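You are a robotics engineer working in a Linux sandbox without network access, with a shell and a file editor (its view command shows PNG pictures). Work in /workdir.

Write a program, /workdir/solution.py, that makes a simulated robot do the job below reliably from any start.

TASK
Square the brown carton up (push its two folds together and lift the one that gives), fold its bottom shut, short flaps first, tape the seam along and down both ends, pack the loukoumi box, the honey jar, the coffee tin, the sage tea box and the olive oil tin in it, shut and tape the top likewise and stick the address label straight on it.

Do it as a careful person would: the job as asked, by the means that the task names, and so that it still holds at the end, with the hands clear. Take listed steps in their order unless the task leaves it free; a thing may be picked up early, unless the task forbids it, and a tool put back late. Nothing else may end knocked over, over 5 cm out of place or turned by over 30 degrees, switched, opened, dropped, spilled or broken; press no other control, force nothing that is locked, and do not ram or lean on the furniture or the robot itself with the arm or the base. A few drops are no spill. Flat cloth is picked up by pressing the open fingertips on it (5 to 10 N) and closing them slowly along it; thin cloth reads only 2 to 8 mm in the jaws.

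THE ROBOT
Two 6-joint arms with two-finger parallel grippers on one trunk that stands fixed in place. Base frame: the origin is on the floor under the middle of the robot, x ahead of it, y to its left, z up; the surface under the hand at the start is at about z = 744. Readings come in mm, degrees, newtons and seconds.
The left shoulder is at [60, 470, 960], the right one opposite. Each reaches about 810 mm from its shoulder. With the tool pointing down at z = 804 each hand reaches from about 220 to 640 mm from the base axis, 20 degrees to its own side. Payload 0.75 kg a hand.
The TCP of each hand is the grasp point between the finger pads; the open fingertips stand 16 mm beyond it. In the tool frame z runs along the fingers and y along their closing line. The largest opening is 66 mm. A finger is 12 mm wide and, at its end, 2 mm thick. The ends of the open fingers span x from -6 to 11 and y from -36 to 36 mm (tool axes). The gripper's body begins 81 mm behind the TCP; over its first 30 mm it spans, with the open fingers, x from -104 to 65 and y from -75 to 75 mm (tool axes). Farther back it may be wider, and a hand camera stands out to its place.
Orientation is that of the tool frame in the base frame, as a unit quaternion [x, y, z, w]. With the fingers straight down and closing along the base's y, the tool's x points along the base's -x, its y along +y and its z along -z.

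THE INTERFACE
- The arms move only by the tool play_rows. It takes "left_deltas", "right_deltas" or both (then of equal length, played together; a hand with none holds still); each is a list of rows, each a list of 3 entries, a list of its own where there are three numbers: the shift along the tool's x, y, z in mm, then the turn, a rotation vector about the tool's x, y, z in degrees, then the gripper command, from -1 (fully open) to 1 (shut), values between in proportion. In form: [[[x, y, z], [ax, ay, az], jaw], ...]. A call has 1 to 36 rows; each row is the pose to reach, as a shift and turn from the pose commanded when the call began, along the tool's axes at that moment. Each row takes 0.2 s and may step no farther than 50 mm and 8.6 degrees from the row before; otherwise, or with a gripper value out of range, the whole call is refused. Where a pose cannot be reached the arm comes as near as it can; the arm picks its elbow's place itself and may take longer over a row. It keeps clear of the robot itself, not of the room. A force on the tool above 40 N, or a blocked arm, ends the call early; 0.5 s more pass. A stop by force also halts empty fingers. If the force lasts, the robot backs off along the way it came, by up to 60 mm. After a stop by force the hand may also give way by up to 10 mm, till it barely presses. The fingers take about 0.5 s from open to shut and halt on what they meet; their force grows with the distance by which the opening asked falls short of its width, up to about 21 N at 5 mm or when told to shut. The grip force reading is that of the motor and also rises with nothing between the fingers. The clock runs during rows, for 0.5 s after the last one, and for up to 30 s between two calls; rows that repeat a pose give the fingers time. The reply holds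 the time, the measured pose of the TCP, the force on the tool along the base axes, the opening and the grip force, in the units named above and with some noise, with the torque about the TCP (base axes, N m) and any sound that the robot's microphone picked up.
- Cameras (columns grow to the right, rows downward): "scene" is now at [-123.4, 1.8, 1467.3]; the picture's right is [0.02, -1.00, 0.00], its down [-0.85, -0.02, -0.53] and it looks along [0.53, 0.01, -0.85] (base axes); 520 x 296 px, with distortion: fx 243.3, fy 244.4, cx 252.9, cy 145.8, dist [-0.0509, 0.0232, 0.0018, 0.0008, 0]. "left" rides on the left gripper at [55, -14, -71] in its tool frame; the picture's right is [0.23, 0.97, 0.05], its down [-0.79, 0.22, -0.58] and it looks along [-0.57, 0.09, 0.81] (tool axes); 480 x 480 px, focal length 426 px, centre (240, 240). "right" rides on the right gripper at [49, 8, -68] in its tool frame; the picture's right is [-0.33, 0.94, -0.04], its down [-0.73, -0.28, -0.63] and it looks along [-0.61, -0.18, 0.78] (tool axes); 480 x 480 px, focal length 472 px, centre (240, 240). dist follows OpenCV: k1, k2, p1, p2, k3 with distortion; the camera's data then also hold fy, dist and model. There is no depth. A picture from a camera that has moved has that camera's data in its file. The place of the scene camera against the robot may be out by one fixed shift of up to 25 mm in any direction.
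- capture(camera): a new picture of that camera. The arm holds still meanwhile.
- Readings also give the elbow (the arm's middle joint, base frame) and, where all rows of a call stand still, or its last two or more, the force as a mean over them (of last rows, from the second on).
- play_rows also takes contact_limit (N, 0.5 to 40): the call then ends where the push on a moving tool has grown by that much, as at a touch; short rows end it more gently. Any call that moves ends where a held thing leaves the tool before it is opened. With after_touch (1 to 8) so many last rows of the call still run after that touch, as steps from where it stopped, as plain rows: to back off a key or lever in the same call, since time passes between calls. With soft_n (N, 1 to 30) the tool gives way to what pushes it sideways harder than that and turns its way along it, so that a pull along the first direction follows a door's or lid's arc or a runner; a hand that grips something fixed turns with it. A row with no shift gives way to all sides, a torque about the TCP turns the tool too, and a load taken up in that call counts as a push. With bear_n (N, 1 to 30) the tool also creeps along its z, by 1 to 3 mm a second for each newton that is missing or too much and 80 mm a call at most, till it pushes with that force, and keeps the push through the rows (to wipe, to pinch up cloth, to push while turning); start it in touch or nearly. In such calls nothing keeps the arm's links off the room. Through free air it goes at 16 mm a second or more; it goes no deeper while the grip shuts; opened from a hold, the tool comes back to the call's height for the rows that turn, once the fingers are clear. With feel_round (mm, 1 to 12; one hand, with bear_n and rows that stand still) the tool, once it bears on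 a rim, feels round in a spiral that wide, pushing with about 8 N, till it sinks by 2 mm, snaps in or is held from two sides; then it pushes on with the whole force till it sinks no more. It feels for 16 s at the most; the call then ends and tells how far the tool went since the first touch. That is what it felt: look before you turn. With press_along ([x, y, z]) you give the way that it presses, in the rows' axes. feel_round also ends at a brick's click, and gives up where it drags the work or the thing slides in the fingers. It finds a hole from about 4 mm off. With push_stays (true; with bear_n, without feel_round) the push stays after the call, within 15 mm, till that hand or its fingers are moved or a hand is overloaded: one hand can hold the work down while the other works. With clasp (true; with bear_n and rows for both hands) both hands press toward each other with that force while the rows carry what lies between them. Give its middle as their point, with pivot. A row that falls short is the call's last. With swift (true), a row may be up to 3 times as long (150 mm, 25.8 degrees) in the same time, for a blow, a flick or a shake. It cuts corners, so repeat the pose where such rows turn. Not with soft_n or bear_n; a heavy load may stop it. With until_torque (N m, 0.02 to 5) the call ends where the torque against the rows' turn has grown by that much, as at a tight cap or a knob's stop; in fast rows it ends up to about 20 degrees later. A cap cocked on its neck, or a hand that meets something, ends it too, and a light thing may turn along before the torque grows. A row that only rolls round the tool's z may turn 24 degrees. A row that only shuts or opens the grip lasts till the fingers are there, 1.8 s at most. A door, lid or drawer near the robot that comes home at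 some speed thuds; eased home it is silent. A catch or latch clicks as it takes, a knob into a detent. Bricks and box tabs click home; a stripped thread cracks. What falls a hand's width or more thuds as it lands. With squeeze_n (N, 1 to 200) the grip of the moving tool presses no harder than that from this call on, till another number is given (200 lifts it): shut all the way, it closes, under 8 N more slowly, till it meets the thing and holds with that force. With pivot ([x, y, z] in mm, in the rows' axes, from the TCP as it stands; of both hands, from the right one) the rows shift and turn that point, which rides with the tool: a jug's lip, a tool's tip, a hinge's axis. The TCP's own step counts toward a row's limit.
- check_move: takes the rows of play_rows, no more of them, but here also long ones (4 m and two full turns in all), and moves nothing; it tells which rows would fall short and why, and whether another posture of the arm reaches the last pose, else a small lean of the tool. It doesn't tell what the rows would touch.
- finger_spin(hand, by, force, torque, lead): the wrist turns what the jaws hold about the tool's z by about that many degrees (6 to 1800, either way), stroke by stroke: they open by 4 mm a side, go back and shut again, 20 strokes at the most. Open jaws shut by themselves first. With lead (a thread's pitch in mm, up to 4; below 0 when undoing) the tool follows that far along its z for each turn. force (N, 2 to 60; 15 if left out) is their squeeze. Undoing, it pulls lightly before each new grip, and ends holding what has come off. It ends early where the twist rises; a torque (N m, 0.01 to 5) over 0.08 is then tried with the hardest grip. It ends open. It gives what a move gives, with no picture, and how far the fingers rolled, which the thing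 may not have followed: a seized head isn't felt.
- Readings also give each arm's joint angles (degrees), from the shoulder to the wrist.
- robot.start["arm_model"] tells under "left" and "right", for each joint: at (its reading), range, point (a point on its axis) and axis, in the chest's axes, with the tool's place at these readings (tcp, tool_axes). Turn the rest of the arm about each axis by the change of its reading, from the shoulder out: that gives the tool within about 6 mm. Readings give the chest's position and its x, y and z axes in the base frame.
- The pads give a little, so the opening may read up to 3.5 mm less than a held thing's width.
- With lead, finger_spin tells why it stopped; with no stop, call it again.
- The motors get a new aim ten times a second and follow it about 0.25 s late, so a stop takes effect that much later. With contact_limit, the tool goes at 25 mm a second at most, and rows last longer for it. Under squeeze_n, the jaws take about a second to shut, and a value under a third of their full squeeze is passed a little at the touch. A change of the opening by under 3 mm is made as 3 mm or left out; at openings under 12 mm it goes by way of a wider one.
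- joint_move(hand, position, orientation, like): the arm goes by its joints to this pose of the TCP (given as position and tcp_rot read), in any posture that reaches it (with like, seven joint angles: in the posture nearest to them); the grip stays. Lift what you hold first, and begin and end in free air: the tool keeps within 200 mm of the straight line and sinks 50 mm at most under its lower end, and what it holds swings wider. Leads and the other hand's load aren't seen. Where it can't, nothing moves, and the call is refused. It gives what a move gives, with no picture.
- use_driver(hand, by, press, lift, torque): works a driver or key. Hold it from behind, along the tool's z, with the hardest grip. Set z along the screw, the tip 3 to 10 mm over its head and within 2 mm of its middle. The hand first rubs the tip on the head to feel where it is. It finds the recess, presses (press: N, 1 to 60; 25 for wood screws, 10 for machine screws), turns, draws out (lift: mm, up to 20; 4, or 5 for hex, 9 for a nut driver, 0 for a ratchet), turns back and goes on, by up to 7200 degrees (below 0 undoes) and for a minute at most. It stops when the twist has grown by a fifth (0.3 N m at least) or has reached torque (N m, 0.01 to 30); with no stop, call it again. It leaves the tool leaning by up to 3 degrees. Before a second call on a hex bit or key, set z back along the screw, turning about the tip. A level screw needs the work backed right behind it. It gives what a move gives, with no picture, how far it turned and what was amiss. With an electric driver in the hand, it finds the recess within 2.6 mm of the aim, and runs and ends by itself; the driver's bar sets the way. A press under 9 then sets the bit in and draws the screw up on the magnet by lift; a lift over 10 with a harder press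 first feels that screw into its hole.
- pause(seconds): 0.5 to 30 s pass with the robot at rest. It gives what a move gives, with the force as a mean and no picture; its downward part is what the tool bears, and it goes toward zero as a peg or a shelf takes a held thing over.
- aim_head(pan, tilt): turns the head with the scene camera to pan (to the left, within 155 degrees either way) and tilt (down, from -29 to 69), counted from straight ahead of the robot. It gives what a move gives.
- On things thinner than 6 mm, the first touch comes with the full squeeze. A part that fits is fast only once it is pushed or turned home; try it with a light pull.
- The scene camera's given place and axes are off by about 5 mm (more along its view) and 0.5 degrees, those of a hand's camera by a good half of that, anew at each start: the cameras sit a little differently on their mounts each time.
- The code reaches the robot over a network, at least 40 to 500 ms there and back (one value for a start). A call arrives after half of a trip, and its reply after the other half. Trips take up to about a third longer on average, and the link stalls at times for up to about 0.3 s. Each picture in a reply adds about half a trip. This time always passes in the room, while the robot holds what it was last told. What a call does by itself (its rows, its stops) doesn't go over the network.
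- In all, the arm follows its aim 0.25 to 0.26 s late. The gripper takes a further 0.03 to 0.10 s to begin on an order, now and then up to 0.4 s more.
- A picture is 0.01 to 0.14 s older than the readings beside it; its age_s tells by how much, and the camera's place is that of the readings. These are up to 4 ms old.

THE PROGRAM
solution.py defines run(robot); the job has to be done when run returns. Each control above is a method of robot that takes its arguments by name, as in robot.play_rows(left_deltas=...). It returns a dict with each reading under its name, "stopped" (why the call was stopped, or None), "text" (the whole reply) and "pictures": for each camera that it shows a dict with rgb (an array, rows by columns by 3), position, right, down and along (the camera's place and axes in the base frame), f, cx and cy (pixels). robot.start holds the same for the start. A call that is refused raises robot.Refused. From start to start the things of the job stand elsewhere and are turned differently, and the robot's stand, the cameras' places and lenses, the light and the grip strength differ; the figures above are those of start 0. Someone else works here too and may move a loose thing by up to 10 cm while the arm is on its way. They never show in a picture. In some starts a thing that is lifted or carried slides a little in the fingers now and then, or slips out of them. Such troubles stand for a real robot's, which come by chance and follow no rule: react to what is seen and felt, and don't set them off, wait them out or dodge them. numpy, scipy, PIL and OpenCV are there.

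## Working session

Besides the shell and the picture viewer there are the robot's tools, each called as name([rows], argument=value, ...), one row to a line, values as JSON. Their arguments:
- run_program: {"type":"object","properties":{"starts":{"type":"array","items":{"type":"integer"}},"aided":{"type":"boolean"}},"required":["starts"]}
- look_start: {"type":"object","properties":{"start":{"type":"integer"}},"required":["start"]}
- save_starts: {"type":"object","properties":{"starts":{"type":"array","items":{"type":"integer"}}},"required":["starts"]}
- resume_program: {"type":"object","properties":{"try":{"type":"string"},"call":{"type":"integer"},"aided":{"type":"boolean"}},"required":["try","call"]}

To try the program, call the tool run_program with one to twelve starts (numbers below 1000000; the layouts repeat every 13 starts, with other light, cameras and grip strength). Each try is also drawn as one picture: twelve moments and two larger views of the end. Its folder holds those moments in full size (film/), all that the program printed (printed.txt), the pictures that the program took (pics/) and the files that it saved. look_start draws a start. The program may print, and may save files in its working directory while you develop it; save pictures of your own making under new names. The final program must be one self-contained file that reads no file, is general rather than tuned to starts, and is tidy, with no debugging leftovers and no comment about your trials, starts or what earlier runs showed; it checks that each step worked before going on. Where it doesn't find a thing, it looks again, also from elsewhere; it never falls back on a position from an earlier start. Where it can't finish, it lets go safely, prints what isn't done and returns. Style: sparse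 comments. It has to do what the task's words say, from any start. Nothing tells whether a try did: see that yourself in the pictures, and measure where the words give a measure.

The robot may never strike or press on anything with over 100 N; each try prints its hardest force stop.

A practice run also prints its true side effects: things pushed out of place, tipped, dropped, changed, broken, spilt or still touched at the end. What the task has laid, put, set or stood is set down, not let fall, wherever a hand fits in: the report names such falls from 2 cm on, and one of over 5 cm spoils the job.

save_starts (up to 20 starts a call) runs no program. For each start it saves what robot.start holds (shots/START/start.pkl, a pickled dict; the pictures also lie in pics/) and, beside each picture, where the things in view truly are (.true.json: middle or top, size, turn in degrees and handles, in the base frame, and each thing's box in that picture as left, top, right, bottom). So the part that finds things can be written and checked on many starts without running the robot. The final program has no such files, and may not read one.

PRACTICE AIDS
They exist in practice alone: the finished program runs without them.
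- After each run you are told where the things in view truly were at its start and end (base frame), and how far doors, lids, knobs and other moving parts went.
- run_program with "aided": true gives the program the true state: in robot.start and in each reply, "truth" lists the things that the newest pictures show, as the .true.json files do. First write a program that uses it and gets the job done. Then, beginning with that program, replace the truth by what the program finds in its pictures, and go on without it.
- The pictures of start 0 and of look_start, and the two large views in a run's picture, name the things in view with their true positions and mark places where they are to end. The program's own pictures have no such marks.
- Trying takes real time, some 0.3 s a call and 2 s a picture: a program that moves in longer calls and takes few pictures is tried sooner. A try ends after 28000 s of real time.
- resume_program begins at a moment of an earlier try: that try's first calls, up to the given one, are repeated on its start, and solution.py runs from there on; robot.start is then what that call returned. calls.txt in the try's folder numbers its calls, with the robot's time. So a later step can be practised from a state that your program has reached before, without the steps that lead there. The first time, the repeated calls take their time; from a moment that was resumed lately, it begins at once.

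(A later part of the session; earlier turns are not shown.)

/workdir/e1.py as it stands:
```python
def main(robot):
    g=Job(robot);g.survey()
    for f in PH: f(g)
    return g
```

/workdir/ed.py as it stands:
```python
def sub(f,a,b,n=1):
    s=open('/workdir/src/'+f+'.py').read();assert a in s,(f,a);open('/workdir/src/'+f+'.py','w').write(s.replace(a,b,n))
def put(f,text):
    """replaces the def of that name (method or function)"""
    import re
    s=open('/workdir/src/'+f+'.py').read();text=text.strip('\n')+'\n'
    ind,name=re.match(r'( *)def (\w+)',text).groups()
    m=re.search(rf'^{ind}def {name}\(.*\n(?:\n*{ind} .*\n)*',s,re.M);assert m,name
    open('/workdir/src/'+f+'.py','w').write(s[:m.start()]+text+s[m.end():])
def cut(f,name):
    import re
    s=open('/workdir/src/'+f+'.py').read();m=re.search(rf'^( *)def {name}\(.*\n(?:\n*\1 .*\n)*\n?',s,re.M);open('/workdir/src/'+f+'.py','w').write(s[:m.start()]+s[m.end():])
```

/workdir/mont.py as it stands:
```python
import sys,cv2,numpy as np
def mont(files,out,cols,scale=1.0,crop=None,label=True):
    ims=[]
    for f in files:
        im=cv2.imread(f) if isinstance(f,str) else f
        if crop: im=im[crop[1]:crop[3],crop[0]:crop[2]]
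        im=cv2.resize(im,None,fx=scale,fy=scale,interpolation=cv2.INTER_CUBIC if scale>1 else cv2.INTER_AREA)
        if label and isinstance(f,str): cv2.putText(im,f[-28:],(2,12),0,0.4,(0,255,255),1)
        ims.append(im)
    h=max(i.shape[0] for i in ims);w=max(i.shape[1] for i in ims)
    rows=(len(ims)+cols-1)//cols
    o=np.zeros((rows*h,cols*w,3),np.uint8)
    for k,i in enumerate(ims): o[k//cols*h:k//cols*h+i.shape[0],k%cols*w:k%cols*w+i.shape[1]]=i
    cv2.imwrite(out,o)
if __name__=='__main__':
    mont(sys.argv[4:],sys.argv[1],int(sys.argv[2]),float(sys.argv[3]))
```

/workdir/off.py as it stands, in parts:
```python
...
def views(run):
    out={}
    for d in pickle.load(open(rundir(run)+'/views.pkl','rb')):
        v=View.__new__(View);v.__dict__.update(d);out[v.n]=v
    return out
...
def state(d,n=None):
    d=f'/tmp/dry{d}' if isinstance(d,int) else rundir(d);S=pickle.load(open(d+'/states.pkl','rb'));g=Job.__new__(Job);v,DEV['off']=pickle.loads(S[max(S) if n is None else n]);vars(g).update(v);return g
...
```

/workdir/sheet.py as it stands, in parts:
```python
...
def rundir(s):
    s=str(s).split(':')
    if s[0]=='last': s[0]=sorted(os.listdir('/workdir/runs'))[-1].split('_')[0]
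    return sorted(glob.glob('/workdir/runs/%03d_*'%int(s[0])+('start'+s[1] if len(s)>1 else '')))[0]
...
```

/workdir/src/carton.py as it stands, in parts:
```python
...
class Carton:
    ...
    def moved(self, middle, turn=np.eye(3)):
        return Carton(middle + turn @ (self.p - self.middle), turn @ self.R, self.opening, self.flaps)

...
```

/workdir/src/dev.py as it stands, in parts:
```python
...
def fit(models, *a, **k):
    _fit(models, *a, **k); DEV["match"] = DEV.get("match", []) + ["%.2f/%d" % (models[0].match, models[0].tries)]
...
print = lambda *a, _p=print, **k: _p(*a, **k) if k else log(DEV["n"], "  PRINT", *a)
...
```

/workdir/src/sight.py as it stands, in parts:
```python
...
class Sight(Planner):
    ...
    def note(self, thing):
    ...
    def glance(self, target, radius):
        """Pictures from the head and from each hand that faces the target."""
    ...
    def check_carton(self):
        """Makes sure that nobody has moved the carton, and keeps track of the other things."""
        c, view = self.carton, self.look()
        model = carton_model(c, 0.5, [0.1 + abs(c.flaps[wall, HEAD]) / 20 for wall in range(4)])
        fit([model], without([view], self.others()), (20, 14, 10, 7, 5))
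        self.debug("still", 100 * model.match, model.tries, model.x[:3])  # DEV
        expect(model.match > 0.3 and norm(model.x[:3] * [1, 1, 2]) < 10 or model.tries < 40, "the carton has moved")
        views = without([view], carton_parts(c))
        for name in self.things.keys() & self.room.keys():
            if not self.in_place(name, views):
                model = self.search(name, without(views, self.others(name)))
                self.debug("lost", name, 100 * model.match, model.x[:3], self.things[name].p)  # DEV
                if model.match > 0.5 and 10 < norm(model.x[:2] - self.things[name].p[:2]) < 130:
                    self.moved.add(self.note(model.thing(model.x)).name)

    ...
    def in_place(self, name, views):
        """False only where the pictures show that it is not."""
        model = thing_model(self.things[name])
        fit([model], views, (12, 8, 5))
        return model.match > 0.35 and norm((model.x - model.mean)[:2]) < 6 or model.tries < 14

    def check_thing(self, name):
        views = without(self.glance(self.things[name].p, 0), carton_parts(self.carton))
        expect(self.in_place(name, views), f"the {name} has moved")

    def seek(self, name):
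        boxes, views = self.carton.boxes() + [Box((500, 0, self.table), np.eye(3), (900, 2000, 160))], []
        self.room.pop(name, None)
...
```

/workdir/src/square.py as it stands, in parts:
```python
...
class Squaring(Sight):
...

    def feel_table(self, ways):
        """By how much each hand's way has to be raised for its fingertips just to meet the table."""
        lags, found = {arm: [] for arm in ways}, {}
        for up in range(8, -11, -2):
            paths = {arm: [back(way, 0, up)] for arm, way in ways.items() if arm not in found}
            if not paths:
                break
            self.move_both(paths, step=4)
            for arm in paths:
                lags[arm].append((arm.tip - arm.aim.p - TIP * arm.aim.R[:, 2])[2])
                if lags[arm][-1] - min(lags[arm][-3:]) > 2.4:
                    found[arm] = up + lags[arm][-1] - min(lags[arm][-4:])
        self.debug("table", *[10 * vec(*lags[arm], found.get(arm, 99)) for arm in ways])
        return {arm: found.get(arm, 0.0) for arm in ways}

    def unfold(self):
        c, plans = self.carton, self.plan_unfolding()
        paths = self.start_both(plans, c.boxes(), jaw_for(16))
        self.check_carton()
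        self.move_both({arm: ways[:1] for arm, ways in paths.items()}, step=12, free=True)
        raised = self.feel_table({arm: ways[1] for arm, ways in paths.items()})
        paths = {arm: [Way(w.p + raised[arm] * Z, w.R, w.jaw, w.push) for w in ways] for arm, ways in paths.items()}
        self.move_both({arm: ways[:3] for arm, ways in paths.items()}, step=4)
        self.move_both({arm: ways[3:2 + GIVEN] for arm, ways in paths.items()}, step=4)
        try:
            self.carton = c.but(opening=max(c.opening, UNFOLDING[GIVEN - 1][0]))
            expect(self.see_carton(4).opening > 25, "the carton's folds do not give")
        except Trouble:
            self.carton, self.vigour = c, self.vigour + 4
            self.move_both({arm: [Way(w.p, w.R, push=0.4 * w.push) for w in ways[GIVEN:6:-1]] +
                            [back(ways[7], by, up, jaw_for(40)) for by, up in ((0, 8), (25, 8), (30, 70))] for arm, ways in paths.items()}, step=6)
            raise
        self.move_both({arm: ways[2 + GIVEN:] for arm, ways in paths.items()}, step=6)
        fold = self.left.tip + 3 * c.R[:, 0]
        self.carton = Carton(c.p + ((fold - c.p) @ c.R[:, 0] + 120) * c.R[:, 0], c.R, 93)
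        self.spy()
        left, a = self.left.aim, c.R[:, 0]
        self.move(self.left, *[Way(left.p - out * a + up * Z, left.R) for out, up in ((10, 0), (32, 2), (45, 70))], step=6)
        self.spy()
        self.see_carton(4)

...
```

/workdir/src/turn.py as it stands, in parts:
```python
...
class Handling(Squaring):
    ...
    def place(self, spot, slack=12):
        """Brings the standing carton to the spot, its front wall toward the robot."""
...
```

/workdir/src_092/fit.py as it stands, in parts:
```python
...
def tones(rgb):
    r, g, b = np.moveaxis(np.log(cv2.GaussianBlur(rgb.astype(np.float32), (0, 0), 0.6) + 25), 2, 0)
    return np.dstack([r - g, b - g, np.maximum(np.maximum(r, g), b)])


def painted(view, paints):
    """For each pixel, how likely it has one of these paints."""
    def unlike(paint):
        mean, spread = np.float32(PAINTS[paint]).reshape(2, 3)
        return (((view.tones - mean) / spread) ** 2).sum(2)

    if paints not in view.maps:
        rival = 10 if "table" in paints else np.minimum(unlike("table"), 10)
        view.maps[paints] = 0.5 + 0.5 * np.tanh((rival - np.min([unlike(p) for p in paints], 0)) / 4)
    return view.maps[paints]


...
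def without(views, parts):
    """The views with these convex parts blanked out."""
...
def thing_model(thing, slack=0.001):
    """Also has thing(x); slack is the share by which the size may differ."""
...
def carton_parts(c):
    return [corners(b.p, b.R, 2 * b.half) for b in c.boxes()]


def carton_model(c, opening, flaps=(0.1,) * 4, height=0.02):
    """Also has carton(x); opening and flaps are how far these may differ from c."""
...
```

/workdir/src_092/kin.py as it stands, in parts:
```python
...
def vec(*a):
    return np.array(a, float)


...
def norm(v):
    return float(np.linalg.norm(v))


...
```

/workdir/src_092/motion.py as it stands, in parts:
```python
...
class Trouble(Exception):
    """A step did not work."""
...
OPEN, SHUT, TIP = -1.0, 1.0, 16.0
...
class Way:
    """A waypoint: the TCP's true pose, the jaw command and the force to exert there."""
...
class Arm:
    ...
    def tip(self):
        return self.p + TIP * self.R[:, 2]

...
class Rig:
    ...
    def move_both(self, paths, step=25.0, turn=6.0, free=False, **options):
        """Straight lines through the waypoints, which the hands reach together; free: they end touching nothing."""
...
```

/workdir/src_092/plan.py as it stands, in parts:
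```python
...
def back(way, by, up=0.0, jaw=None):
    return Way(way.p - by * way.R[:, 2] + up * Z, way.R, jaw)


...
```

```bash
cd /workdir && cat > t.py <<'E'
from off import *
import sys
for run in sys.argv[1:]:
    V=views(run);g=state(run,min(k for k in pickle.load(open(rundir(run)+'/states.pkl','rb')) if k>5))
    print(run,{k:np.exp(v[2])-25 for k,v in g.blue.items()})
    for hand in (None,'left','right'):
        vs=[v for n,v in V.items() if v.hand==hand][:12 if hand else 1]
        for v in vs: g.cameras.place([v]);v.tones=tones(v.rgb)-g.blue[v.hand];v.maps={}
        out=[]
        for m,n in [(carton_model(g.carton,.1),'carton')]+[(thing_model(t),t.name) for t in g.things.values()]:
            fit([m],vs,(12,8,5));out.append('%s %.2f/%d %.0f'%(n[:5],m.match,m.tries,norm((m.x-m.mean)[:2])))
        print('  ',hand,*out,sep=' | ')
E
python3 t.py 093:23 093:22 093:20 093:13
python3 - <<'E'
from ed import *
sub('fit','''        return (((view.tones - mean) / spread) ** 2).sum(2)
''','''        off = view.tones - mean
        lost = cut * np.maximum(np.minimum(-off[..., 0], 0.35 - off[..., 2]), 0)
        return (((off + lost[..., None] * np.float32([1, 0, 1])) / spread) ** 2).sum(2)
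''')
sub('fit','''    if paints not in view.maps:
''','''    if paints not in view.maps:
        cut = view.rgb[..., 0] > 249    # over-exposed red is truly brighter
''')
E
python3 t.py 093:23 093:22 093:20 093:13
```

```text
093:23 {'left': np.float32(152.99002), 'right': np.float32(149.1117), None: np.float32(209.88766)}
   | None | carto 0.24/297 1 | red t 0.65/76 1 | addre 0.00/44 0 | louko 0.40/59 2 | honey 0.46/34 2 | coffe 0.45/39 1 | sage  0.57/48 0 | olive 0.85/36 1
   | left | carto 0.81/844 1 | red t 0.76/322 2 | addre 0.93/294 0 | louko 0.96/279 0 | honey 0.51/273 1 | coffe 0.66/283 0 | sage  0.93/237 0 | olive 0.92/249 0
   | right | carto 0.96/1184 0 | red t 0.72/469 0 | addre 0.02/138 5 | louko 0.97/104 0 | honey 0.74/145 1 | coffe 0.65/107 0 | sage  0.85/69 0 | olive 0.75/60 2
093:22 {'left': np.float32(103.12207), 'right': np.float32(98.96529), None: np.float32(107.53256)}
   | None | carto 0.81/269 2 | red t 0.71/90 2 | addre 0.92/45 2 | louko 0.86/55 1 | honey 0.81/39 1 | coffe 0.83/32 2 | sage  0.84/46 0 | olive 0.81/34 4
   | left | carto 0.75/686 0 | red t 0.58/141 6 | addre 0.97/324 0 | louko 0.99/214 0 | honey 0.63/89 1 | coffe 0.58/235 0 | sage  0.74/256 0 | olive 0.86/292 0
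   | right | carto 0.87/931 0 | red t 0.80/342 0 | addre 0.92/170 0 | louko 0.93/149 0 | honey 0.40/44 8 | coffe 0.72/79 1 | sage  0.53/73 1 | olive 0.71/150 0
093:20 {'left': np.float32(122.9646), 'right': np.float32(112.86702), None: np.float32(118.616684)}
   | None | carto 0.90/307 1 | red t 0.91/96 1 | addre 0.93/43 2 | louko 0.85/45 1 | honey 0.67/33 1 | coffe 0.62/39 1 | sage  0.80/43 0 | olive 0.93/37 3
   | left | carto 0.72/476 1 | red t 0.72/80 2 | addre 0.98/284 0 | louko 0.81/385 0 | honey 0.65/165 0 | coffe 0.69/246 0 | sage  0.87/238 0 | olive 0.76/294 0
   | right | carto 0.91/942 0 | red t 0.85/158 0 | addre 0.95/237 0 | louko 0.91/247 0 | honey 0.41/101 2 | coffe 0.78/89 0 | sage  0.58/103 2 | olive 0.90/99 1
093:13 {'left': np.float32(111.949844), 'right': np.float32(104.59778), None: np.float32(116.224686)}
   | None | carto 0.90/314 1 | red t 0.84/83 5 | addre 0.95/55 2 | louko 0.89/54 2 | honey 0.55/35 1 | coffe 0.70/44 2 | sage  0.81/49 0 | olive 0.88/38 1
   | left | carto 0.72/846 1 | red t 0.71/234 2 | addre 0.96/431 0 | louko 0.97/289 0 | honey 0.80/212 0 | coffe 0.64/265 0 | sage  0.86/206 0 | olive 0.84/265 0
   | right | carto 0.95/1236 0 | red t 0.85/298 0 | addre 0.90/154 0 | louko 0.93/143 0 | honey 0.36/58 1 | coffe 0.61/96 0 | sage  0.68/71 2 | olive 0.82/117 1
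093:23 {'left': np.float32(152.99002), 'right': np.float32(149.1117), None: np.float32(209.88766)}
   | None | carto 0.92/286 2 | red t 0.71/76 1 | addre 0.00/44 0 | louko 0.90/59 1 | honey 0.68/34 0 | coffe 0.45/39 1 | sage  0.61/48 0 | olive 0.85/36 1
   | left | carto 0.81/844 1 | red t 0.76/322 2 | addre 0.95/294 0 | louko 0.96/279 0 | honey 0.51/273 1 | coffe 0.65/283 0 | sage  0.93/237 0 | olive 0.92/249 0
   | right | carto 0.96/1184 0 | red t 0.72/469 0 | addre 0.87/139 2 | louko 0.97/104 0 | honey 0.74/145 1 | coffe 0.65/107 0 | sage  0.86/69 0 | olive 0.75/60 2
093:22 {'left': np.float32(103.12207), 'right': np.float32(98.96529), None: np.float32(107.53256)}
   | None | carto 0.81/269 2 | red t 0.71/90 2 | addre 0.92/45 2 | louko 0.86/55 1 | honey 0.81/39 1 | coffe 0.83/32 2 | sage  0.84/46 0 | olive 0.81/34 4
   | left | carto 0.75/686 0 | red t 0.58/141 6 | addre 0.97/324 0 | louko 0.99/214 0 | honey 0.63/89 1 | coffe 0.58/235 0 | sage  0.74/256 0 | olive 0.86/292 0
   | right | carto 0.87/931 0 | red t 0.80/342 0 | addre 0.92/170 0 | louko 0.93/149 0 | honey 0.40/44 8 | coffe 0.72/79 1 | sage  0.53/73 1 | olive 0.71/150 0
093:20 {'left': np.float32(122.9646), 'right': np.float32(112.86702), None: np.float32(118.616684)}
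   | None | carto 0.90/307 1 | red t 0.91/96 1 | addre 0.93/43 2 | louko 0.85/45 1 | honey 0.67/33 1 | coffe 0.62/39 1 | sage  0.80/43 0 | olive 0.93/37 3
   | left | carto 0.72/476 1 | red t 0.72/80 2 | addre 0.98/284 0 | louko 0.81/385 0 | honey 0.65/165 0 | coffe 0.69/246 0 | sage  0.87/238 0 | olive 0.76/294 0
   | right | carto 0.91/942 0 | red t 0.85/158 0 | addre 0.95/237 0 | louko 0.91/247 0 | honey 0.41/101 2 | coffe 0.78/89 0 | sage  0.58/103 2 | olive 0.90/99 1
093:13 {'left': np.float32(111.949844), 'right': np.float32(104.59778), None: np.float32(116.224686)}
   | None | carto 0.90/314 1 | red t 0.84/83 5 | addre 0.95/55 2 | louko 0.89/54 2 | honey 0.55/35 1 | coffe 0.70/44 2 | sage  0.81/49 0 | olive 0.88/38 1
   | left | carto 0.72/846 1 | red t 0.71/234 2 | addre 0.96/431 0 | louko 0.97/289 0 | honey 0.80/212 0 | coffe 0.64/265 0 | sage  0.86/206 0 | olive 0.84/265 0
   | right | carto 0.95/1236 0 | red t 0.85/298 0 | addre 0.90/154 0 | louko 0.93/143 0 | honey 0.36/58 1 | coffe 0.61/96 0 | sage  0.68/71 2 | olive 0.82/117 1
```

```bash
cd /workdir && python3 - <<'E'
from ed import *
sub('fit','''    return view.maps[paints]
''','''        view.maps[paints][(view.rgb.min(2) > 249) & ("glare" in paints)] = 1
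    return view.maps[paints]
''')
put('sight','''
    def check_thing(self, name):
        if not self.in_place(name, without(self.glance(self.things[name].p, 0), carton_parts(self.carton))):
            self.moved.add(self.note(self.things[name]).name)
            raise Trouble(f"the {name} has moved")
''')
sub('sight','''                if model.match > 0.5 and 10 < norm(model.x[:2] - self.things[name].p[:2]) < 130:
''','''                if model.match > 0.5 and (10 if model.match > 0.65 else 30) < norm(model.x[:2] - self.things[name].p[:2]) < 130:
''')
E
python3 t.py 093:23 | sed -n 2p; ./mk e1.py
```

```text
   | None | carto 0.92/286 2 | red t 0.71/76 1 | addre 0.83/44 1 | louko 0.90/59 1 | honey 0.68/34 0 | coffe 0.86/39 1 | sage  0.61/48 0 | olive 0.85/36 1
```

run_program(starts=[13,20,22,23], aided=true)

```text
start 13: the program ran to its end; ended at 1849 s after 647 calls; force stops 4, the hardest at 40 N; side effects: gift carton right is still touched; gift carton left top is still touched; gift carton back top is still touched; picture: runs/097_start13/film.png
truly, at the start (base frame, mm): brown carton middle [462.0, -140.0, 746.0], turned -81.0 degrees; loukoumi box middle [358.0, 102.0, 761.0], turned 27.0 degrees; brown carton inside top [418.0, -147.0, 828.0], turned -81.0 degrees; honey jar middle [561.0, 271.0, 775.0], turned -93.0 degrees; coffee tin middle [426.0, 236.0, 782.0], turned 5.0 degrees; sage tea box middle [335.0, 230.0, 779.0], turned -167.0 degrees; olive oil tin middle [671.0, 144.0, 782.0], turned -80.0 degrees; address label middle [486.0, 102.0, 819.0], turned -76.0 degrees; brown carton left bottom flap middle [370.0, -115.0, 753.0], turned to 0.0 degrees (shut 90.0, open 0.0); brown carton front bottom flap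 middle [372.0, -155.0, 746.0], turned to 0.0 degrees (shut 90.0, open 0.0); label feeder middle [511.0, 108.0, 782.0], turned -76.0 degrees; brown carton left wall middle [456.0, -101.0, 753.0], turned to 2.0 degrees (shut 90.0, open 0.0); brown carton back bottom flap middle [398.0, -313.0, 756.0], turned to 0.0 degrees (shut 90.0, open 0.0); brown carton left top flap middle [542.0, -87.0, 753.0], turned to 0.0 degrees (shut 90.0, open 0.0); brown carton back wall middle [488.0, -298.0, 756.0], turned to 178.0 degrees (shut 90.0, open 0.0); brown carton front top flap middle [552.0, -126.0, 746.0], turned to 0.0 degrees (shut 90.0, open 0.0)
truly, at the end (base frame, mm): brown carton middle [356.0, -236.0, 797.0], turned 94.0 degrees; loukoumi box middle [442.0, -236.0, 774.0], turned 26.0 degrees; honey jar middle [396.0, -152.0, 783.0], turned 32.0 degrees; coffee tin middle [386.0, -212.0, 788.0], turned 19.0 degrees; sage tea box middle [482.0, -302.0, 772.0], turned -161.0 degrees; olive oil tin middle [472.0, -169.0, 789.0], turned -143.0 degrees; address label middle [487.0, 102.0, 819.0], turned -75.0 degrees; brown carton back top flap middle [521.0, -224.0, 888.0], turned to -2.1 degrees (shut 90.0, open 0.0); brown carton right wall middle [429.0, -109.0, 797.0], turned to 89.8 degrees (shut 90.0, open 0.0); brown carton right top flap middle [430.0, -113.0, 884.0], turned to 6.8 degrees (shut 90.0, open 0.0); brown carton left top flap middle [443.0, -314.0, 858.0], turned to 69.7 degrees (shut 90.0, open 0.0); brown carton back wall middle [519.0, -224.0, 797.0], turned to 90.2 degrees (shut 90.0, open 0.0); brown carton right bottom flap middle [432.0, -149.0, 750.0], turned to 89.7 degrees (shut 90.0, open 0.0); brown carton back bottom flap middle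 [479.0, -227.0, 746.0], turned to 90.0 degrees (shut 90.0, open 0.0); brown carton left bottom flap middle [443.0, -311.0, 750.0], turned to 89.7 degrees (shut 90.0, open 0.0); brown carton front top flap middle [355.0, -236.0, 888.0], turned to -1.0 degrees (shut 90.0, open 0.0)
truly, parts that move: brown carton left bottom flap turns from 90 (shut) to 0 (open) degrees: 0 at the start, 0 to 117.2 on the way, 89.7 at the end; brown carton front bottom flap turns from 90 (shut) to 0 (open) degrees: 0 at the start, -2.9 to 90.3 on the way, 90 at the end; brown carton left wall turns from 90 (shut) to 0 (open) degrees: 2 at the start, 2 to 105 on the way, 89.8 at the end; brown carton back bottom flap turns from 90 (shut) to 0 (open) degrees: 0 at the start, -1.9 to 90.3 on the way, 90 at the end; brown carton left top flap turns from 90 (shut) to 0 (open) degrees: 0 at the start, 0 to 69.8 on the way, 69.7 at the end; brown carton back wall turns from 90 (shut) to 0 (open) degrees: 178 at the start, 75 to 178 on the way, 90.2 at the end; brown carton front top flap turns from 90 (shut) to 0 (open) degrees: 0 at the start, -1.1 to 5.6 on the way, -1 at the end; brown carton back top flap turns from 90 (shut) to 0 (open) degrees: 0 at the start, -5.5 to 1.2 on the way, -2.1 at the end

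start 20: the program ran to its end; ended at 1448 s after 524 calls; force stops 4, the hardest at 44 N; side effects: gift carton right is still touched; gift carton left top is still touched; gift carton back top is still touched; picture: runs/097_start20/film.png
truly, at the start (base frame, mm): loukoumi box middle [457.0, -18.0, 758.0], turned -104.0 degrees; brown carton inside top [324.0, -199.0, 824.0], turned -94.0 degrees; honey jar middle [342.0, 134.0, 773.0], turned -47.0 degrees; coffee tin middle [450.0, 245.0, 779.0], turned -13.0 degrees; sage tea box middle [356.0, 223.0, 776.0], turned 66.0 degrees; olive oil tin middle [518.0, 182.0, 779.0], turned -124.0 degrees; address label middle [563.0, 23.0, 816.0], turned -103.0 degrees; brown carton left wall middle [371.0, -162.0, 749.0], turned to 2.0 degrees (shut 90.0, open 0.0); brown carton left bottom flap middle [284.0, -156.0, 749.0], turned to 0.0 degrees (shut 90.0, open 0.0); brown carton front bottom flap middle [277.0, -195.0, 742.0], turned to 0.0 degrees (shut 90.0, open 0.0); brown carton left top flap middle [459.0, -169.0, 749.0], turned to 0.0 degrees (shut 90.0, open 0.0); brown carton front top flap middle [460.0, -209.0, 742.0], turned to 0.0 degrees (shut 90.0, open 0.0); brown carton back wall middle [356.0, -362.0, 752.0], turned to 178.0 degrees (shut 90.0, open 0.0); brown carton back bottom flap middle [265.0, -355.0, 752.0], turned to 0.0 degrees (shut 90.0, open 0.0); label feeder middle [588.0, 18.0, 778.0], turned -103.0 degrees; brown carton back top flap middle [448.0, -369.0, 752.0], turned to 0.0 degrees (shut 90.0, open 0.0)
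truly, at the end (base frame, mm): brown carton middle [301.0, -207.0, 793.0], turned 89.0 degrees; loukoumi box middle [391.0, -298.0, 765.0], turned 180.0 degrees; honey jar middle [346.0, -133.0, 780.0], turned 33.0 degrees; coffee tin middle [341.0, -215.0, 783.0], turned -21.0 degrees; sage tea box middle [420.0, -229.0, 782.0], turned -1.0 degrees; olive oil tin middle [421.0, -152.0, 786.0], turned -148.0 degrees; brown carton back top flap middle [468.0, -208.0, 884.0], turned to -4.9 degrees (shut 90.0, open 0.0); brown carton right wall middle [384.0, -86.0, 793.0], turned to 89.5 degrees (shut 90.0, open 0.0); brown carton right top flap middle [384.0, -90.0, 880.0], turned to 6.5 degrees (shut 90.0, open 0.0); brown carton left top flap middle [382.0, -291.0, 854.0], turned to 69.2 degrees (shut 90.0, open 0.0); brown carton back wall middle [464.0, -208.0, 793.0], turned to 90.5 degrees (shut 90.0, open 0.0); brown carton right bottom flap middle [384.0, -126.0, 746.0], turned to 89.7 degrees (shut 90.0, open 0.0); brown carton left wall middle [381.0, -329.0, 793.0], turned to 89.5 degrees (shut 90.0, open 0.0); brown carton front top flap middle [301.0, -207.0, 884.0], turned to 0.2 degrees (shut 90.0, open 0.0); brown carton front bottom flap middle [341.0, -208.0, 742.0], turned to 90.0 degrees (shut 90.0, open 0.0); label feeder middle [588.0, 18.0, 778.0], turned -103.0 degrees
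truly, parts that move: brown carton left wall turns from 90 (shut) to 0 (open) degrees: 2 at the start, 2 to 101.4 on the way, 89.5 at the end; brown carton left bottom flap turns from 90 (shut) to 0 (open) degrees: 0 at the start, 0 to 117.1 on the way, 89.7 at the end; brown carton front bottom flap turns from 90 (shut) to 0 (open) degrees: 0 at the start, -3.6 to 90.3 on the way, 90 at the end; brown carton left top flap turns from 90 (shut) to 0 (open) degrees: 0 at the start, 0 to 69.3 on the way, 69.2 at the end; brown carton front top flap turns from 90 (shut) to 0 (open) degrees: 0 at the start, -3 to 4.9 on the way, 0.2 at the end; brown carton back wall turns from 90 (shut) to 0 (open) degrees: 178 at the start, 78.6 to 178 on the way, 90.5 at the end; brown carton back bottom flap turns from 90 (shut) to 0 (open) degrees: 0 at the start, -6.3 to 90.3 on the way, 90 at the end; brown carton back top flap turns from 90 (shut) to 0 (open) degrees: 0 at the start, -10.8 to 6.8 on the way, -4.9 at the end

start 22: the program ran to its end; ended at 2072 s after 977 calls; force stops 0; side effects: none; picture: runs/097_start22/film.png
truly, at the start (base frame, mm): brown carton middle [413.0, -163.0, 732.0], turned -124.0 degrees; loukoumi box middle [318.0, 124.0, 748.0], turned -92.0 degrees; brown carton inside top [375.0, -139.0, 814.0], turned -124.0 degrees; honey jar middle [311.0, 305.0, 764.0], turned -83.0 degrees; coffee tin middle [536.0, 244.0, 764.0], turned 155.0 degrees; sage tea box middle [414.0, 277.0, 767.0], turned 136.0 degrees; olive oil tin middle [404.0, 88.0, 764.0], turned -55.0 degrees; address label middle [573.0, 97.0, 805.0], turned -100.0 degrees; brown carton left bottom flap middle [362.0, -81.0, 739.0], turned to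 0.0 degrees (shut 90.0, open 0.0); brown carton front bottom flap middle [336.0, -113.0, 732.0], turned to 0.0 degrees (shut 90.0, open 0.0); brown carton left wall middle [435.0, -130.0, 739.0], turned to 2.0 degrees (shut 90.0, open 0.0); brown carton back bottom flap middle [248.0, -246.0, 742.0], turned to 0.0 degrees (shut 90.0, open 0.0); brown carton back wall middle [324.0, -296.0, 742.0], turned to 178.0 degrees (shut 90.0, open 0.0); brown carton left top flap middle [508.0, -178.0, 739.0], turned to 0.0 degrees (shut 90.0, open 0.0); brown carton front top flap middle [489.0, -214.0, 732.0], turned to 0.0 degrees (shut 90.0, open 0.0); label feeder middle [599.0, 92.0, 768.0], turned -100.0 degrees
truly, at the end (base frame, mm): brown carton middle [329.0, -152.0, 783.0], turned 86.0 degrees; loukoumi box middle [404.0, -247.0, 755.0], turned 176.0 degrees; sage tea box middle [444.0, -179.0, 772.0], turned -4.0 degrees; olive oil tin middle [451.0, -102.0, 771.0], turned -151.0 degrees; address label middle [573.0, 97.0, 805.0], turned -100.0 degrees; brown carton left top flap middle [403.0, -279.0, 870.0], turned to -1.3 degrees (shut 90.0, open 0.0); brown carton right top flap middle [418.0, -35.0, 870.0], turned to 0.2 degrees (shut 90.0, open 0.0); brown carton left wall middle [403.0, -278.0, 783.0], turned to 89.5 degrees (shut 90.0, open 0.0); brown carton right wall middle [418.0, -35.0, 783.0], turned to 89.5 degrees (shut 90.0, open 0.0); brown carton front top flap middle [330.0, -152.0, 874.0], turned to 1.0 degrees (shut 90.0, open 0.0); brown carton right bottom flap middle [416.0, -75.0, 736.0], turned to 89.7 degrees (shut 90.0, open 0.0); brown carton back top flap middle [491.0, -161.0, 874.0], turned to 1.0 degrees (shut 90.0, open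 0.0); brown carton back wall middle [492.0, -161.0, 783.0], turned to 90.5 degrees (shut 90.0, open 0.0); label feeder middle [599.0, 92.0, 768.0], turned -100.0 degrees; red tape gun middle [434.0, -579.0, 759.0], turned 55.0 degrees; leaflet middle [757.0, -242.0, 863.0], turned -82.0 degrees
truly, parts that move: brown carton left bottom flap turns from 90 (shut) to 0 (open) degrees: 0 at the start, 0 to 116.3 on the way, 89.7 at the end; brown carton front bottom flap turns from 90 (shut) to 0 (open) degrees: 0 at the start, -4.8 to 90.3 on the way, 90 at the end; brown carton left wall turns from 90 (shut) to 0 (open) degrees: 2 at the start, 2 to 91.8 on the way, 89.5 at the end; brown carton back bottom flap turns from 90 (shut) to 0 (open) degrees: 0 at the start, -12.3 to 90.3 on the way, 90 at the end; brown carton back wall turns from 90 (shut) to 0 (open) degrees: 178 at the start, 88.2 to 178 on the way, 90.5 at the end; brown carton left top flap turns from 90 (shut) to 0 (open) degrees: 0 at the start, -1.4 to 0.1 on the way, -1.3 at the end; brown carton front top flap turns from 90 (shut) to 0 (open) degrees: 0 at the start, -0.7 to 6 on the way, 1 at the end; brown carton back top flap turns from 90 (shut) to 0 (open) degrees: 0 at the start, -10.6 to 1.9 on the way, 1 at the end

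start 23: the program ran to its end; ended at 1673 s after 703 calls; force stops 1, the hardest at 40 N; side effects: none; picture: runs/097_start23/film.png
truly, at the start (base frame, mm): brown carton middle [498.0, -147.0, 745.0], turned -95.0 degrees; loukoumi box middle [347.0, 160.0, 761.0], turned 122.0 degrees; brown carton inside top [454.0, -143.0, 827.0], turned -95.0 degrees; honey jar middle [489.0, 50.0, 773.0], turned -56.0 degrees; coffee tin middle [473.0, 127.0, 780.0], turned 110.0 degrees; sage tea box middle [418.0, 274.0, 780.0], turned 180.0 degrees; olive oil tin middle [611.0, 225.0, 780.0], turned -10.0 degrees; address label middle [663.0, 130.0, 818.0], turned -106.0 degrees; brown carton front bottom flap middle [407.0, -139.0, 745.0], turned to 0.0 degrees (shut 90.0, open 0.0); brown carton left bottom flap middle [415.0, -100.0, 752.0], turned to 0.0 degrees (shut 90.0, open 0.0); brown carton left wall middle [502.0, -107.0, 752.0], turned to 2.0 degrees (shut 90.0, open 0.0); brown carton back bottom flap middle [393.0, -299.0, 754.0], turned to 0.0 degrees (shut 90.0, open 0.0); brown carton back wall middle [484.0, -307.0, 754.0], turned to 178.0 degrees (shut 90.0, open 0.0); wind shield middle [416.0, 777.0, 791.0], turned -26.0 degrees; notched rail middle [383.0, 711.0, 777.0], turned -26.0 degrees; notched rail middle [399.0, 744.0, 777.0], turned -26.0 degrees
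truly, at the end (base frame, mm): address label middle [434.0, -141.0, 848.0], turned 176.0 degrees; notched rail middle [383.0, 711.0, 777.0], turned -26.0 degrees; notched rail middle [399.0, 744.0, 777.0], turned -26.0 degrees; red tape gun middle [582.0, -524.0, 772.0], turned -7.0 degrees; brown carton back top flap middle [428.0, -145.0, 846.0], turned to 90.2 degrees (shut 90.0, open 0.0); slotted rack middle [399.0, 744.0, 753.0], turned -26.0 degrees; wind shield middle [416.0, 777.0, 791.0], turned -26.0 degrees; brown carton back wall middle [388.0, -142.0, 795.0], turned to 91.3 degrees (shut 90.0, open 0.0); brown carton front top flap middle [511.0, -148.0, 846.0], turned to 90.2 degrees (shut 90.0, open 0.0)
truly, parts that move: brown carton front bottom flap turns from 90 (shut) to 0 (open) degrees: 0 at the start, -3.8 to 90.3 on the way, 90 at the end; brown carton left bottom flap turns from 90 (shut) to 0 (open) degrees: 0 at the start, 0 to 119.1 on the way, 89.9 at the end; brown carton left wall turns from 90 (shut) to 0 (open) degrees: 2 at the start, 2 to 92.4 on the way, 88.7 at the end; brown carton back bottom flap turns from 90 (shut) to 0 (open) degrees: 0 at the start, -6 to 90.3 on the way, 90 at the end; brown carton back wall turns from 90 (shut) to 0 (open) degrees: 178 at the start, 87.6 to 178 on the way, 91.3 at the end; brown carton left top flap turns from 90 (shut) to 0 (open) degrees: 0 at the start, -1.2 to 98.4 on the way, 89.9 at the end; brown carton front top flap turns from 90 (shut) to 0 (open) degrees: 0 at the start, -1.6 to 90.3 on the way, 90.2 at the end; brown carton back top flap turns from 90 (shut) to 0 (open) degrees: 0 at the start, -2 to 90.3 on the way, 90.2 at the end
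```

```bash
cd /workdir && ./sm 097 170 22; grep -h "dbg table" runs/097_*/log.txt
```

```text
--- 13 (layout 0)
78 TROUBLE see_carton the carton is not as expected
 dbg lost red tape gun 78 622 -593 35 619 -588 776
111 TROUBLE unfold the carton's folds do not give
 dbg lost honey jar 72 573 272 0 566 268 779
 dbg lost honey jar 61 574 272 0 566 268 779
391 TROUBLE bring_near the carton has moved
 dbg lost red tape gun 74 613 -585 42 619 -588 776
429 TROUBLE pack missed the honey jar
== 441 seek honey jar 1210s
489 TROUBLE bring_near the carton has moved
563 TROUBLE fold_flaps the arm was stopped in row 20 (right hand): the force on the tool passed its limit at 40 N (the readings are from after the stop)
591 TROUBLE fold_flaps the arm was stopped in row 20 (right hand): the force on the tool passed its limit at 40 N (the readings are from after the stop)
619 TROUBLE fold_flaps the arm was stopped in row 20 (right hand): the force on the tool passed its limit at 40 N (the readings are from after the stop)
647 TROUBLE fold_flaps the arm was stopped in row 20 (right hand): the force on the tool passed its limit at 40 N (the readings are from after the stop)
FAIL shut > attempt > fold > fold_flaps > fold_long_flap > play > check <run_path>.Trouble: the arm was stopped in row 20 (right hand): the force on the tool passed its l
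--- 20 (layout 7)
85 TROUBLE see_carton the carton is not as expected
 dbg lost red tape gun 62 360 -614 30 360 -616 772
 dbg lost red tape gun 86 351 -579 -40 360 -616 772
 dbg lost red tape gun 60 389 -676 6 351 -579 772
 dbg lost red tape gun 77 359 -619 32 389 -676 772
 dbg lost red tape gun 69 403 -628 105 359 -619 772
443 TROUBLE fold_flaps the arm was stopped in row 20 (right hand): the force on the tool passed its limit at 42 N (the readings are from after the stop)
 dbg lost red tape gun 83 361 -620 32 403 -628 772
470 TROUBLE fold_flaps the arm was stopped in row 20 (right hand): the force on the tool passed its limit at 44 N (the readings are from after the stop)
497 TROUBLE fold_flaps the arm was stopped in row 20 (right hand): the force on the tool passed its limit at 42 N (the readings are from after the stop)
 dbg lost red tape gun 81 405 -626 111 361 -620 772
 dbg lost red tape gun 78 361 -621 33 405 -626 772
524 TROUBLE fold_flaps the arm was stopped in row 20 (right hand): the force on the tool passed its limit at 42 N (the readings are from after the stop)
FAIL shut > attempt > fold > fold_flaps > fold_long_flap > play > check <run_path>.Trouble: the arm was stopped in row 20 (right hand): the force on the tool passed its l
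--- 22 (layout 9)
93 TROUBLE see_carton the carton is not as expected
132 TROUBLE unfold no room to push the carton's folds together
165 TROUBLE unfold the carton's folds do not give
 dbg lost olive oil tin 14 325 85 5 408 89 767
 dbg lost red tape gun 69 430 -571 46 435 -573 767
 dbg lost red tape gun 67 449 -584 79 435 -573 767
 dbg lost red tape gun 58 436 -579 55 449 -584 764
 dbg lost red tape gun 65 437 -578 55 449 -584 764
 dbg lost red tape gun 68 436 -579 56 449 -584 764
977 TROUBLE shut the carton does not get to its place
FAIL shut > attempt > fold > place <run_path>.Trouble: the carton does not get to its place
--- 23 (layout 10)
 dbg lost red tape gun 56 573 -537 -15 575 -521 772
 dbg lost red tape gun 60 561 -515 -7 575 -521 772
353 TROUBLE pack the carton has moved
375 TROUBLE pack the arm was stopped in row 5 (right hand): the force on the tool passed its limit at 40 N (the readings are from after the stop)
419 TROUBLE confirm the coffee tin is no longer there
 dbg lost red tape gun 56 615 -502 128 575 -521 772
== 533 seek red tape gun 1297s
 dbg lost address label 60 661 137 -110 662 130 819
 dbg label 91 138 0 -2 0 8
 dbg label 85 149 0 3 1 0
== 703 end 1787s
   dbg table -15 -28 -22 -2 46 0 4 2 1 7 11 30 49 -18
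   dbg table -40 -44 -9 74 -3 -2 5 7 11 15 32 49 -22
   dbg table -4 16 7 15 16 35 58 3 -8 -8 -4 -3 -2 11 28 -9
   dbg table -18 -25 -30 -9 13 43 2 4 4 -4 12 26 10
   dbg table -41 -34 -27 -8 53 21 16 10 9 12 29 47 -2
   dbg table -10 -10 21 71 -1 2 1 3 20 36 15
   dbg table -14 -7 -25 -11 4 28 -4 0 9 10 17 34 5
   dbg table 3 1 -5 -13 5 20 12 3 1 -3 -4 13 27 11
   dbg table 17 34 35 43 40 46 65 -15 7 5 9 13 5 20 40 -5
```

```bash
cd /workdir && ./lg 097:13 | awk '/== .* unfold/{f=1} /== .* let_go/{f=0} /== .* lock/{exit} f' | grep -v -e pic -e chose | cut -c1-120 | sed -E 's/ q \[[^]]*\]//' | head -90
```

```text
== 61 unfold 153s
62 l p [439 -9 859] e [-2.1 -1.4 -0.1] [-0.1 0.4 -0 ] F [-9 10 2] w 16.1
63 r p [511 -443 861] e [-0.4 -0.5 2 ] [-0.2 -0.1 -0.2] F [-10 2 2] w 16.1
 dbg still 90 280 2 -1 -1
65 l p [441 -8 787] e [-0.5 -0.5 1.2] [-0.2 -0.1 -0.2] F [0 -1 4] w 2.5
65 r p [510 -442 785] e [-1.4 0.7 -0.6] [0.4 0.2 0.1] F [-3 0 4] w 10.2
66 l p [441 -7 771] e [-0.8 1 -1.5] [0 0.2 0.1] F [-5 6 4] w 2.5
66 r p [511 -443 772] e [0.3 -0.6 -0 ] [-0 0.2 -0.1] F [-9 1 5] w 10.2
67 l p [440 -6 767] e [-1.3 2.1 -2.7] [0.3 0.4 0.3] F [-6 8 4] w 2.5
67 r p [512 -443 770] e [0.7 -0.7 0.4] [-0 0.2 -0.1] F [-10 2 4] w 10.2
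68 l p [440 -5 766] e [-1.3 2.4 -2.2] [0.4 0.5 0.2] F [-9 10 6] w 2.5
68 r p [512 -443 768] e [1.1 -0.8 0.2] [-0 0.2 -0.1] F [-9 1 4] w 10.2
69 l p [441 -6 766] e [-0.9 2 -0.1] [0.3 0.4 0.3] F [-9 10 6] w 2.5
69 r p [513 -443 766] e [1.4 -0.8 0.1] [-0 0.2 -0.1] F [-9 2 4] w 10.2
70 r p [513 -443 764] e [1.7 -1 0.7] [-0 0.2 -0.1] F [-9 0 3] w 10.2
71 r p [513 -444 763] e [2 -1.2 1.1] [-0 0.2 -0.1] F [-10 1 6] w 9.9
72 r p [514 -444 763] e [2.4 -1.4 3 ] [-0.1 -0 -0.1] F [-5 -2 8] w 9.6
73 r p [514 -444 763] e [2.5 -1.4 4.9] [-0.1 -0.1 -0.1] F [-9 -0 11] w 9.6
 dbg table -15 -28 -22 -2 46 0 4 2 1 7 11 30 49 -18
74 l p [444 -12 769] e [1.8 2.4 0.2] [0.3 0.2 0.1] F [-8 12 3] w 2.5
74 r p [511 -433 763] e [1.4 0.3 1.3] [-0.1 -0.2 -0.1] F [12 -3 -6] w 10.2
75 l p [442 -19 773] e [-0.5 -5.4 3.8] [-0.5 -0.4 -0.6] F [-8 9 8] w 2.5
75 r p [507 -416 856] e [2.6 -15.8 1.5] [-0.3 -0.4 -1.1] F [12 -10 -3] w 9.3
78 TROUBLE see_carton the carton is not as expected
 C 78 (475 -204 800) y-81 t0 o38 H[0 0 0 0] 0.32/326 0.39/225 err (-2 5 0) y-0.0 o36 H[0 nan nan 0]
79 l p [436 -2 848] e [1 0.3 -0.5] [0.1 -0.3 0 ] F [0 -1 -6] w 40.3
79 r p [513 -450 843] e [0.4 -0.5 -0.1] [-0.1 -0.4 0.1] F [1 1 -6] w 40.0
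80 l p [436 -1 865] e [0.6 0.8 -0.4] [0.1 -0.3 -0.1] F [-0 0 -6] w 40.3
80 r p [513 -451 859] e [1 -0.3 -0.1] [-0 -0.3 0.1] F [-0 0 -6] w 40.0
80 PRINT Once more, as the carton is not as expected.
== 92 unfold 222s
93 l p [399 -1 858] e [-0.7 0.2 -1.5] [-0 0.3 -0 ] F [-7 9 1] w 15.8
94 r p [482 -433 862] e [0.7 0.4 3 ] [-0.4 -0.3 -0 ] F [-8 2 2] w 16.1
 dbg still 94 274 0 0 0
 dbg lost red tape gun 78 622 -593 35 619 -588 776
96 l p [400 0 785] e [0.2 0.8 -0.6] [-0.1 0.1 0.2] F [1 -2 3] w 1.6
96 r p [479 -433 785] e [-1.6 0.6 -0.2] [0.2 0.3 0 ] F [-3 0 3] w 10.2
97 l p [399 4 768] e [-1.1 4.4 -3.8] [0.9 0.5 0.3] F [-6 9 3] w 1.6
97 r p [481 -434 771] e [0.4 -0.1 -0.3] [0.2 -0.1 -0.1] F [-8 1 4] w 10.2
98 l p [399 4 766] e [-1 4.4 -4.2] [0.9 0.5 0.3] F [-6 9 4] w 1.6
98 r p [481 -434 769] e [0.4 -0.7 -0.2] [0.2 -0.1 -0.1] F [-8 1 4] w 10.2
99 l p [401 1 767] e [1.2 1.8 -0.9] [0.1 -0.1 0.3] F [-2 2 4] w 1.6
99 r p [482 -434 768] e [1 -0.6 0.5] [0.2 -0.1 -0.1] F [-9 1 5] w 10.2
100 r p [483 -435 766] e [2 -1.3 0.7] [-0 -0.3 -0.2] F [-8 2 4] w 10.2
101 r p [483 -435 765] e [2.2 -1.4 1.2] [-0.1 -0.5 -0.1] F [-5 1 3] w 10.2
102 r p [483 -435 763] e [1.8 -1.3 1.5] [-0 -0.4 -0 ] F [-8 0 6] w 10.2
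103 r p [483 -435 763] e [1.9 -1.6 3.2] [-0 -0.4 -0 ] F [-13 1 10] w 9.6
104 r p [483 -435 763] e [2 -1.9 4.9] [0.2 -0.3 -0.1] F [-14 0 14] w 9.3
 dbg table -40 -44 -9 74 -3 -2 5 7 11 15 32 49 -22
105 l p [403 -6 771] e [2 0.7 -0.1] [0.1 -0.2 -0 ] F [-7 10 3] w 1.6
105 r p [481 -424 763] e [1.5 0.2 1.5] [-0 -0.2 -0.4] F [10 -3 -5] w 10.2
106 l p [395 -20 774] e [-6.7 -13 2.5] [-1 -0.5 -0.9] F [3 -6 1] w 1.6
106 r p [471 -382 855] e [-2.7 9.7 0.9] [0.3 -0 1.4] F [11 -1 -4] w 10.2
 C 109 (462 -168 756) y-81 t0 o3 H[8 0 1 2] 0.48/373 0.69/288 err (-3 2 1) y-0.0 o1 H[8 0 0 2]
110 l p [394 4 852] e [0 -0.8 1 ] [-0.2 -0.1 -0.2] F [1 -0 -6] w 40.3
110 r p [483 -442 844] e [0.6 -1.1 1.2] [-0.3 -0.4 -0.1] F [0 1 -6] w 40.3
111 l p [393 5 868] e [-0.6 -0.2 0.2] [-0.2 0.1 -0.2] F [-1 -0 -7] w 40.3
111 r p [483 -443 861] e [1 -1.4 1.9] [-0.3 -0.5 -0.2] F [1 1 -6] w 40.3
111 TROUBLE unfold the carton's folds do not give
111 PRINT Once more, as the carton's folds do not give.
== 127 unfold 307s
128 l p [396 22 858] e [-0.8 0.3 -1 ] [0.2 0.2 -0.1] F [-7 7 2] w 15.8
129 r p [455 -417 860] e [-0.2 -1.9 1.3] [-0.2 0.2 -0.4] F [-9 1 1] w 16.1
 dbg still 95 290 0 0 0
131 l p [398 21 786] e [0.8 -0.4 0 ] [0 -0 0] F [2 -1 4] w 1.9
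131 r p [456 -415 786] e [0.3 -0.8 -0.2] [0.4 -0.2 -0.2] F [2 0 3] w 10.2
132 l p [397 23 772] e [0 1.6 -0.3] [0.3 0.2 0.3] F [-0 1 4] w 1.9
132 r p [454 -416 771] e [-1.5 -1.4 -0.8] [-0.2 0.5 -0.3] F [-7 0 4] w 10.2
133 l p [398 21 772] e [1.5 -0.3 1.5] [-0.3 -0.2 0.4] F [2 -2 4] w 1.9
133 r p [456 -415 769] e [0.2 -0.8 -0.8] [-0 0 -0.3] F [-7 1 3] w 10.2
134 l p [398 22 769] e [1 0.1 0.7] [-0.2 -0.1 0.3] F [0 -1 4] w 1.9
134 r p [456 -416 767] e [0.3 -1 -0.4] [-0.1 0.1 -0.3] F [-8 0 4] w 10.2
135 l p [398 22 768] e [1.2 0.3 1.5] [-0.1 -0.1 0.3] F [-0 -1 4] w 1.9
135 r p [456 -416 765] e [-0 -1.2 -0.3] [-0.2 0.2 -0.3] F [-8 1 4] w 10.2
136 l p [398 22 766] e [0.8 0.9 1.6] [0 -0 0.3] F [-5 5 6] w 1.9
136 r p [457 -416 764] e [1.1 -1.3 -0.2] [-0.2 0.1 -0.2] F [-6 1 5] w 10.2
137 l p [398 22 766] e [1 0.8 3.5] [-0 -0.1 0.3] F [-9 10 10] w 1.9
137 r p [456 -416 763] e [0.5 -1.6 1.1] [-0.2 0.1 -0.2] F [-8 0 8] w 9.9
138 l p [399 21 766] e [1.9 -0.3 5.7] [-0.4 -0.3 0.3] F [-8 10 12] w 1.9
138 r p [456 -417 763] e [0.7 -1.9 2.8] [-0 0 -0.3] F [-12 0 13] w 9.3
 dbg table -4 16 7 15 16 35 58 3 -8 -8 -4 -3 -2 11 28 -9
139 l p [400 17 766] e [2.7 1.4 1.5] [0.1 -0.2 0.3] F [-8 10 4] w 1.9
139 r p [456 -407 763] e [1.6 -1.2 0.6] [-0.2 -0.1 -0 ] F [8 -1 -5] w 10.2
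140 l p [401 13 766] e [2.9 -2.3 1.5] [-0.4 -0.2 0.4] F [-3 7 4] w 1.6
140 r p [450 -376 854] e [-0.4 -2.3 1.8] [0.2 0.2 -0.3] F [6 -6 -4] w 9.6
141 l p [400 13 766] e [2.8 -2.4 1.5] [-0.5 -0.3 0.3] F [-4 8 3] w 1.6
141 r p [449 -374 858] e [-1.2 -2 1.8] [0.2 0.3 -0.2] F [7 -5 -4] w 9.6
 C 144 (453 -174 802) y-84 t0 o39 H[4 1 0 2] 0.75/242 err (-3 0 0) y-0.5 o1 H[4 1 0 1]
145 l p [403 -30 821] e [-1.6 0.2 -2.6] [0.4 0.1 -0 ] F [8 -9 -8] w 1.9
145 r p [442 -291 917] e [1.8 -0.6 1.8] [-0.1 -0.6 -0.3] F [-2 -3 14] w 15.8
```

```bash
cd /workdir && python3 - <<'E'
from ed import *
put('square','''
    def feel_table(self, ways):
        """How far above each hand's way its fingertips meet the table."""
        heights, found = {arm: [99, 99] for arm in ways}, {}
        for up in range(6, -13, -2):
            paths = {arm: [back(way, 0, up)] for arm, way in ways.items() if arm not in found}
            if not paths:
                break
            self.move_both(paths, step=4)
            for arm in paths:
                heights[arm].append(arm.tip[2] - ways[arm].p[2] - TIP * ways[arm].R[2, 2])
                if heights[arm][-1] > max(up + 4, heights[arm][-3] - 1.2):
                    found[arm] = heights[arm][-1]
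        self.debug("table", *[10 * vec(*heights[arm][2:], found.get(arm, 99)) for arm in ways])
        return {arm: found.get(arm, 0.0) for arm in ways}
''')
sub('square','Way(w.p + raised[arm] * Z, w.R, w.jaw, w.push) for w in ways] for arm','Way(w.p + (raised[arm] - 1 - 0.5 * arm.side) * Z, w.R, w.jaw, w.push) for w in ways]\n                 for arm')
E
cat > lr <<'E'
#!/bin/bash
# lr RUN FROM TO : compact log of a call range
/workdir/lg $1 | awk -v a=$2 -v b=$3 '{n=($1=="==")?$2:$1; if (n ~ /^[0-9]+$/) c=n+0} c>=a && c<=b' | grep -v -e ' pic ' -e PRINT | sed -E "s/ q \[[^]]*\]/${Q:+&}/; s/( e \[[^]]*\]) \[[^]]*\]/\1/; s/ \(the readings.*//; s/the force on the tool passed its limit//" | cut -c1-${4:-150}
E
chmod +x lr; ./lr 097:20 425 443; ls runs/097_start20/film | head -20
```

```text
425 r p [339 -0 815] e [-1 0.6 0.7] F [2 2 6] w 36.1
426 r p [455 -192 1018] e [1.5 2.1 -1.1] F [11 8 0] w 36.1
427 r p [452 -195 891] e [-1.5 -1.3 -4.3] F [2 -0 3] w 36.1
428 r p [454 -195 823] e [-0.4 -0.8 2.5] F [1 1 5] w 36.1
429 r p [454 -195 822] e [-0.1 -0.8 2.1] F [2 2 2] w 49.0
430 r p [454 -194 1026] e [-0.4 0.4 6.4] F [-0 1 -6] w 49.0
 in
== 430 at_best_spot 1172s
== 430 shut 390 -175 773 1176s
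== 430 slide 390 -175 773 -1 1176s
 chose l 36 of 72 score -3.9 gap 13.9 tilt 40 toward -46 [70 27 96 -39 24 56]
431 l p [323 -113 886] e [0.6 1.6 3.2] F [-3 12 1] w 66.0
 chose r 36 of 72 score -2.1 gap 14.5 tilt 40 toward 134 [7 40 73 31 93 -132]
432 r p [509 -384 886] e [0.1 1.8 3.7] F [-15 1 1] w 66.0
 dbg still 77 138 1 -1 0
 dbg lost red tape gun 69 403 -628 105 359 -619 772
434 l p [300 -36 880] e [1.6 2.5 -2.3] F [2 -5 -7] w 66.0
434 r p [484 -312 888] e [2.3 0.1 5.2] F [0 1 -7] w 66.0
 C 437 (392 -173 795) y-92 t0 o90 H[0 1 2 0] 0.83/323 err (0 0 0) y0.1 o-0 H[0 1 1 0]
== 437 fold_flaps 1197s
 chose r 0 of 6 score -5.8 gap 48.5 tilt 42 toward 119 [15 27 106 45 68 71]
438 r p [476 -364 943] e [1.1 -0.1 5 ] F [13 -1 -1] w 66.0
439 r p [468 -363 941] e [2.1 0.4 4.8] F [11 -1 -2] w 66.0
 dbg still 84 167 1 -2 0
441 r p [451 -336 901] e [-3 -0.3 -1.4] F [2 0 4] w 66.0
 chose l 1 of 30 score -1.5 gap 8.6 tilt 38 toward -112 [49 51 62 42 56 6]
442 l p [379 30 881] e [3.9 1.6 -0.3] F [-8 6 2] w 66.0
443 !! stopped in row 20 (right hand):  at 42 N
443 r p [469 -253 884] e [12.2 0.5 33.6] F [3 -0 2] w 65.8
443 l p [391 -40 833] e [19.6 18 3.8] F [-3 4 2] w 66.0
443 TROUBLE fold_flaps the arm was stopped in row 20 (right hand):  at 42 N
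== 443 let_go 1215s
00_0s.png
01_266s.png
02_556s.png
03_701s.png
04_863s.png
05_973s.png
06_1077s.png
07_1145s.png
08_1274s.png
09_1350s.png
10_1433s.png
11_1448s.png
```

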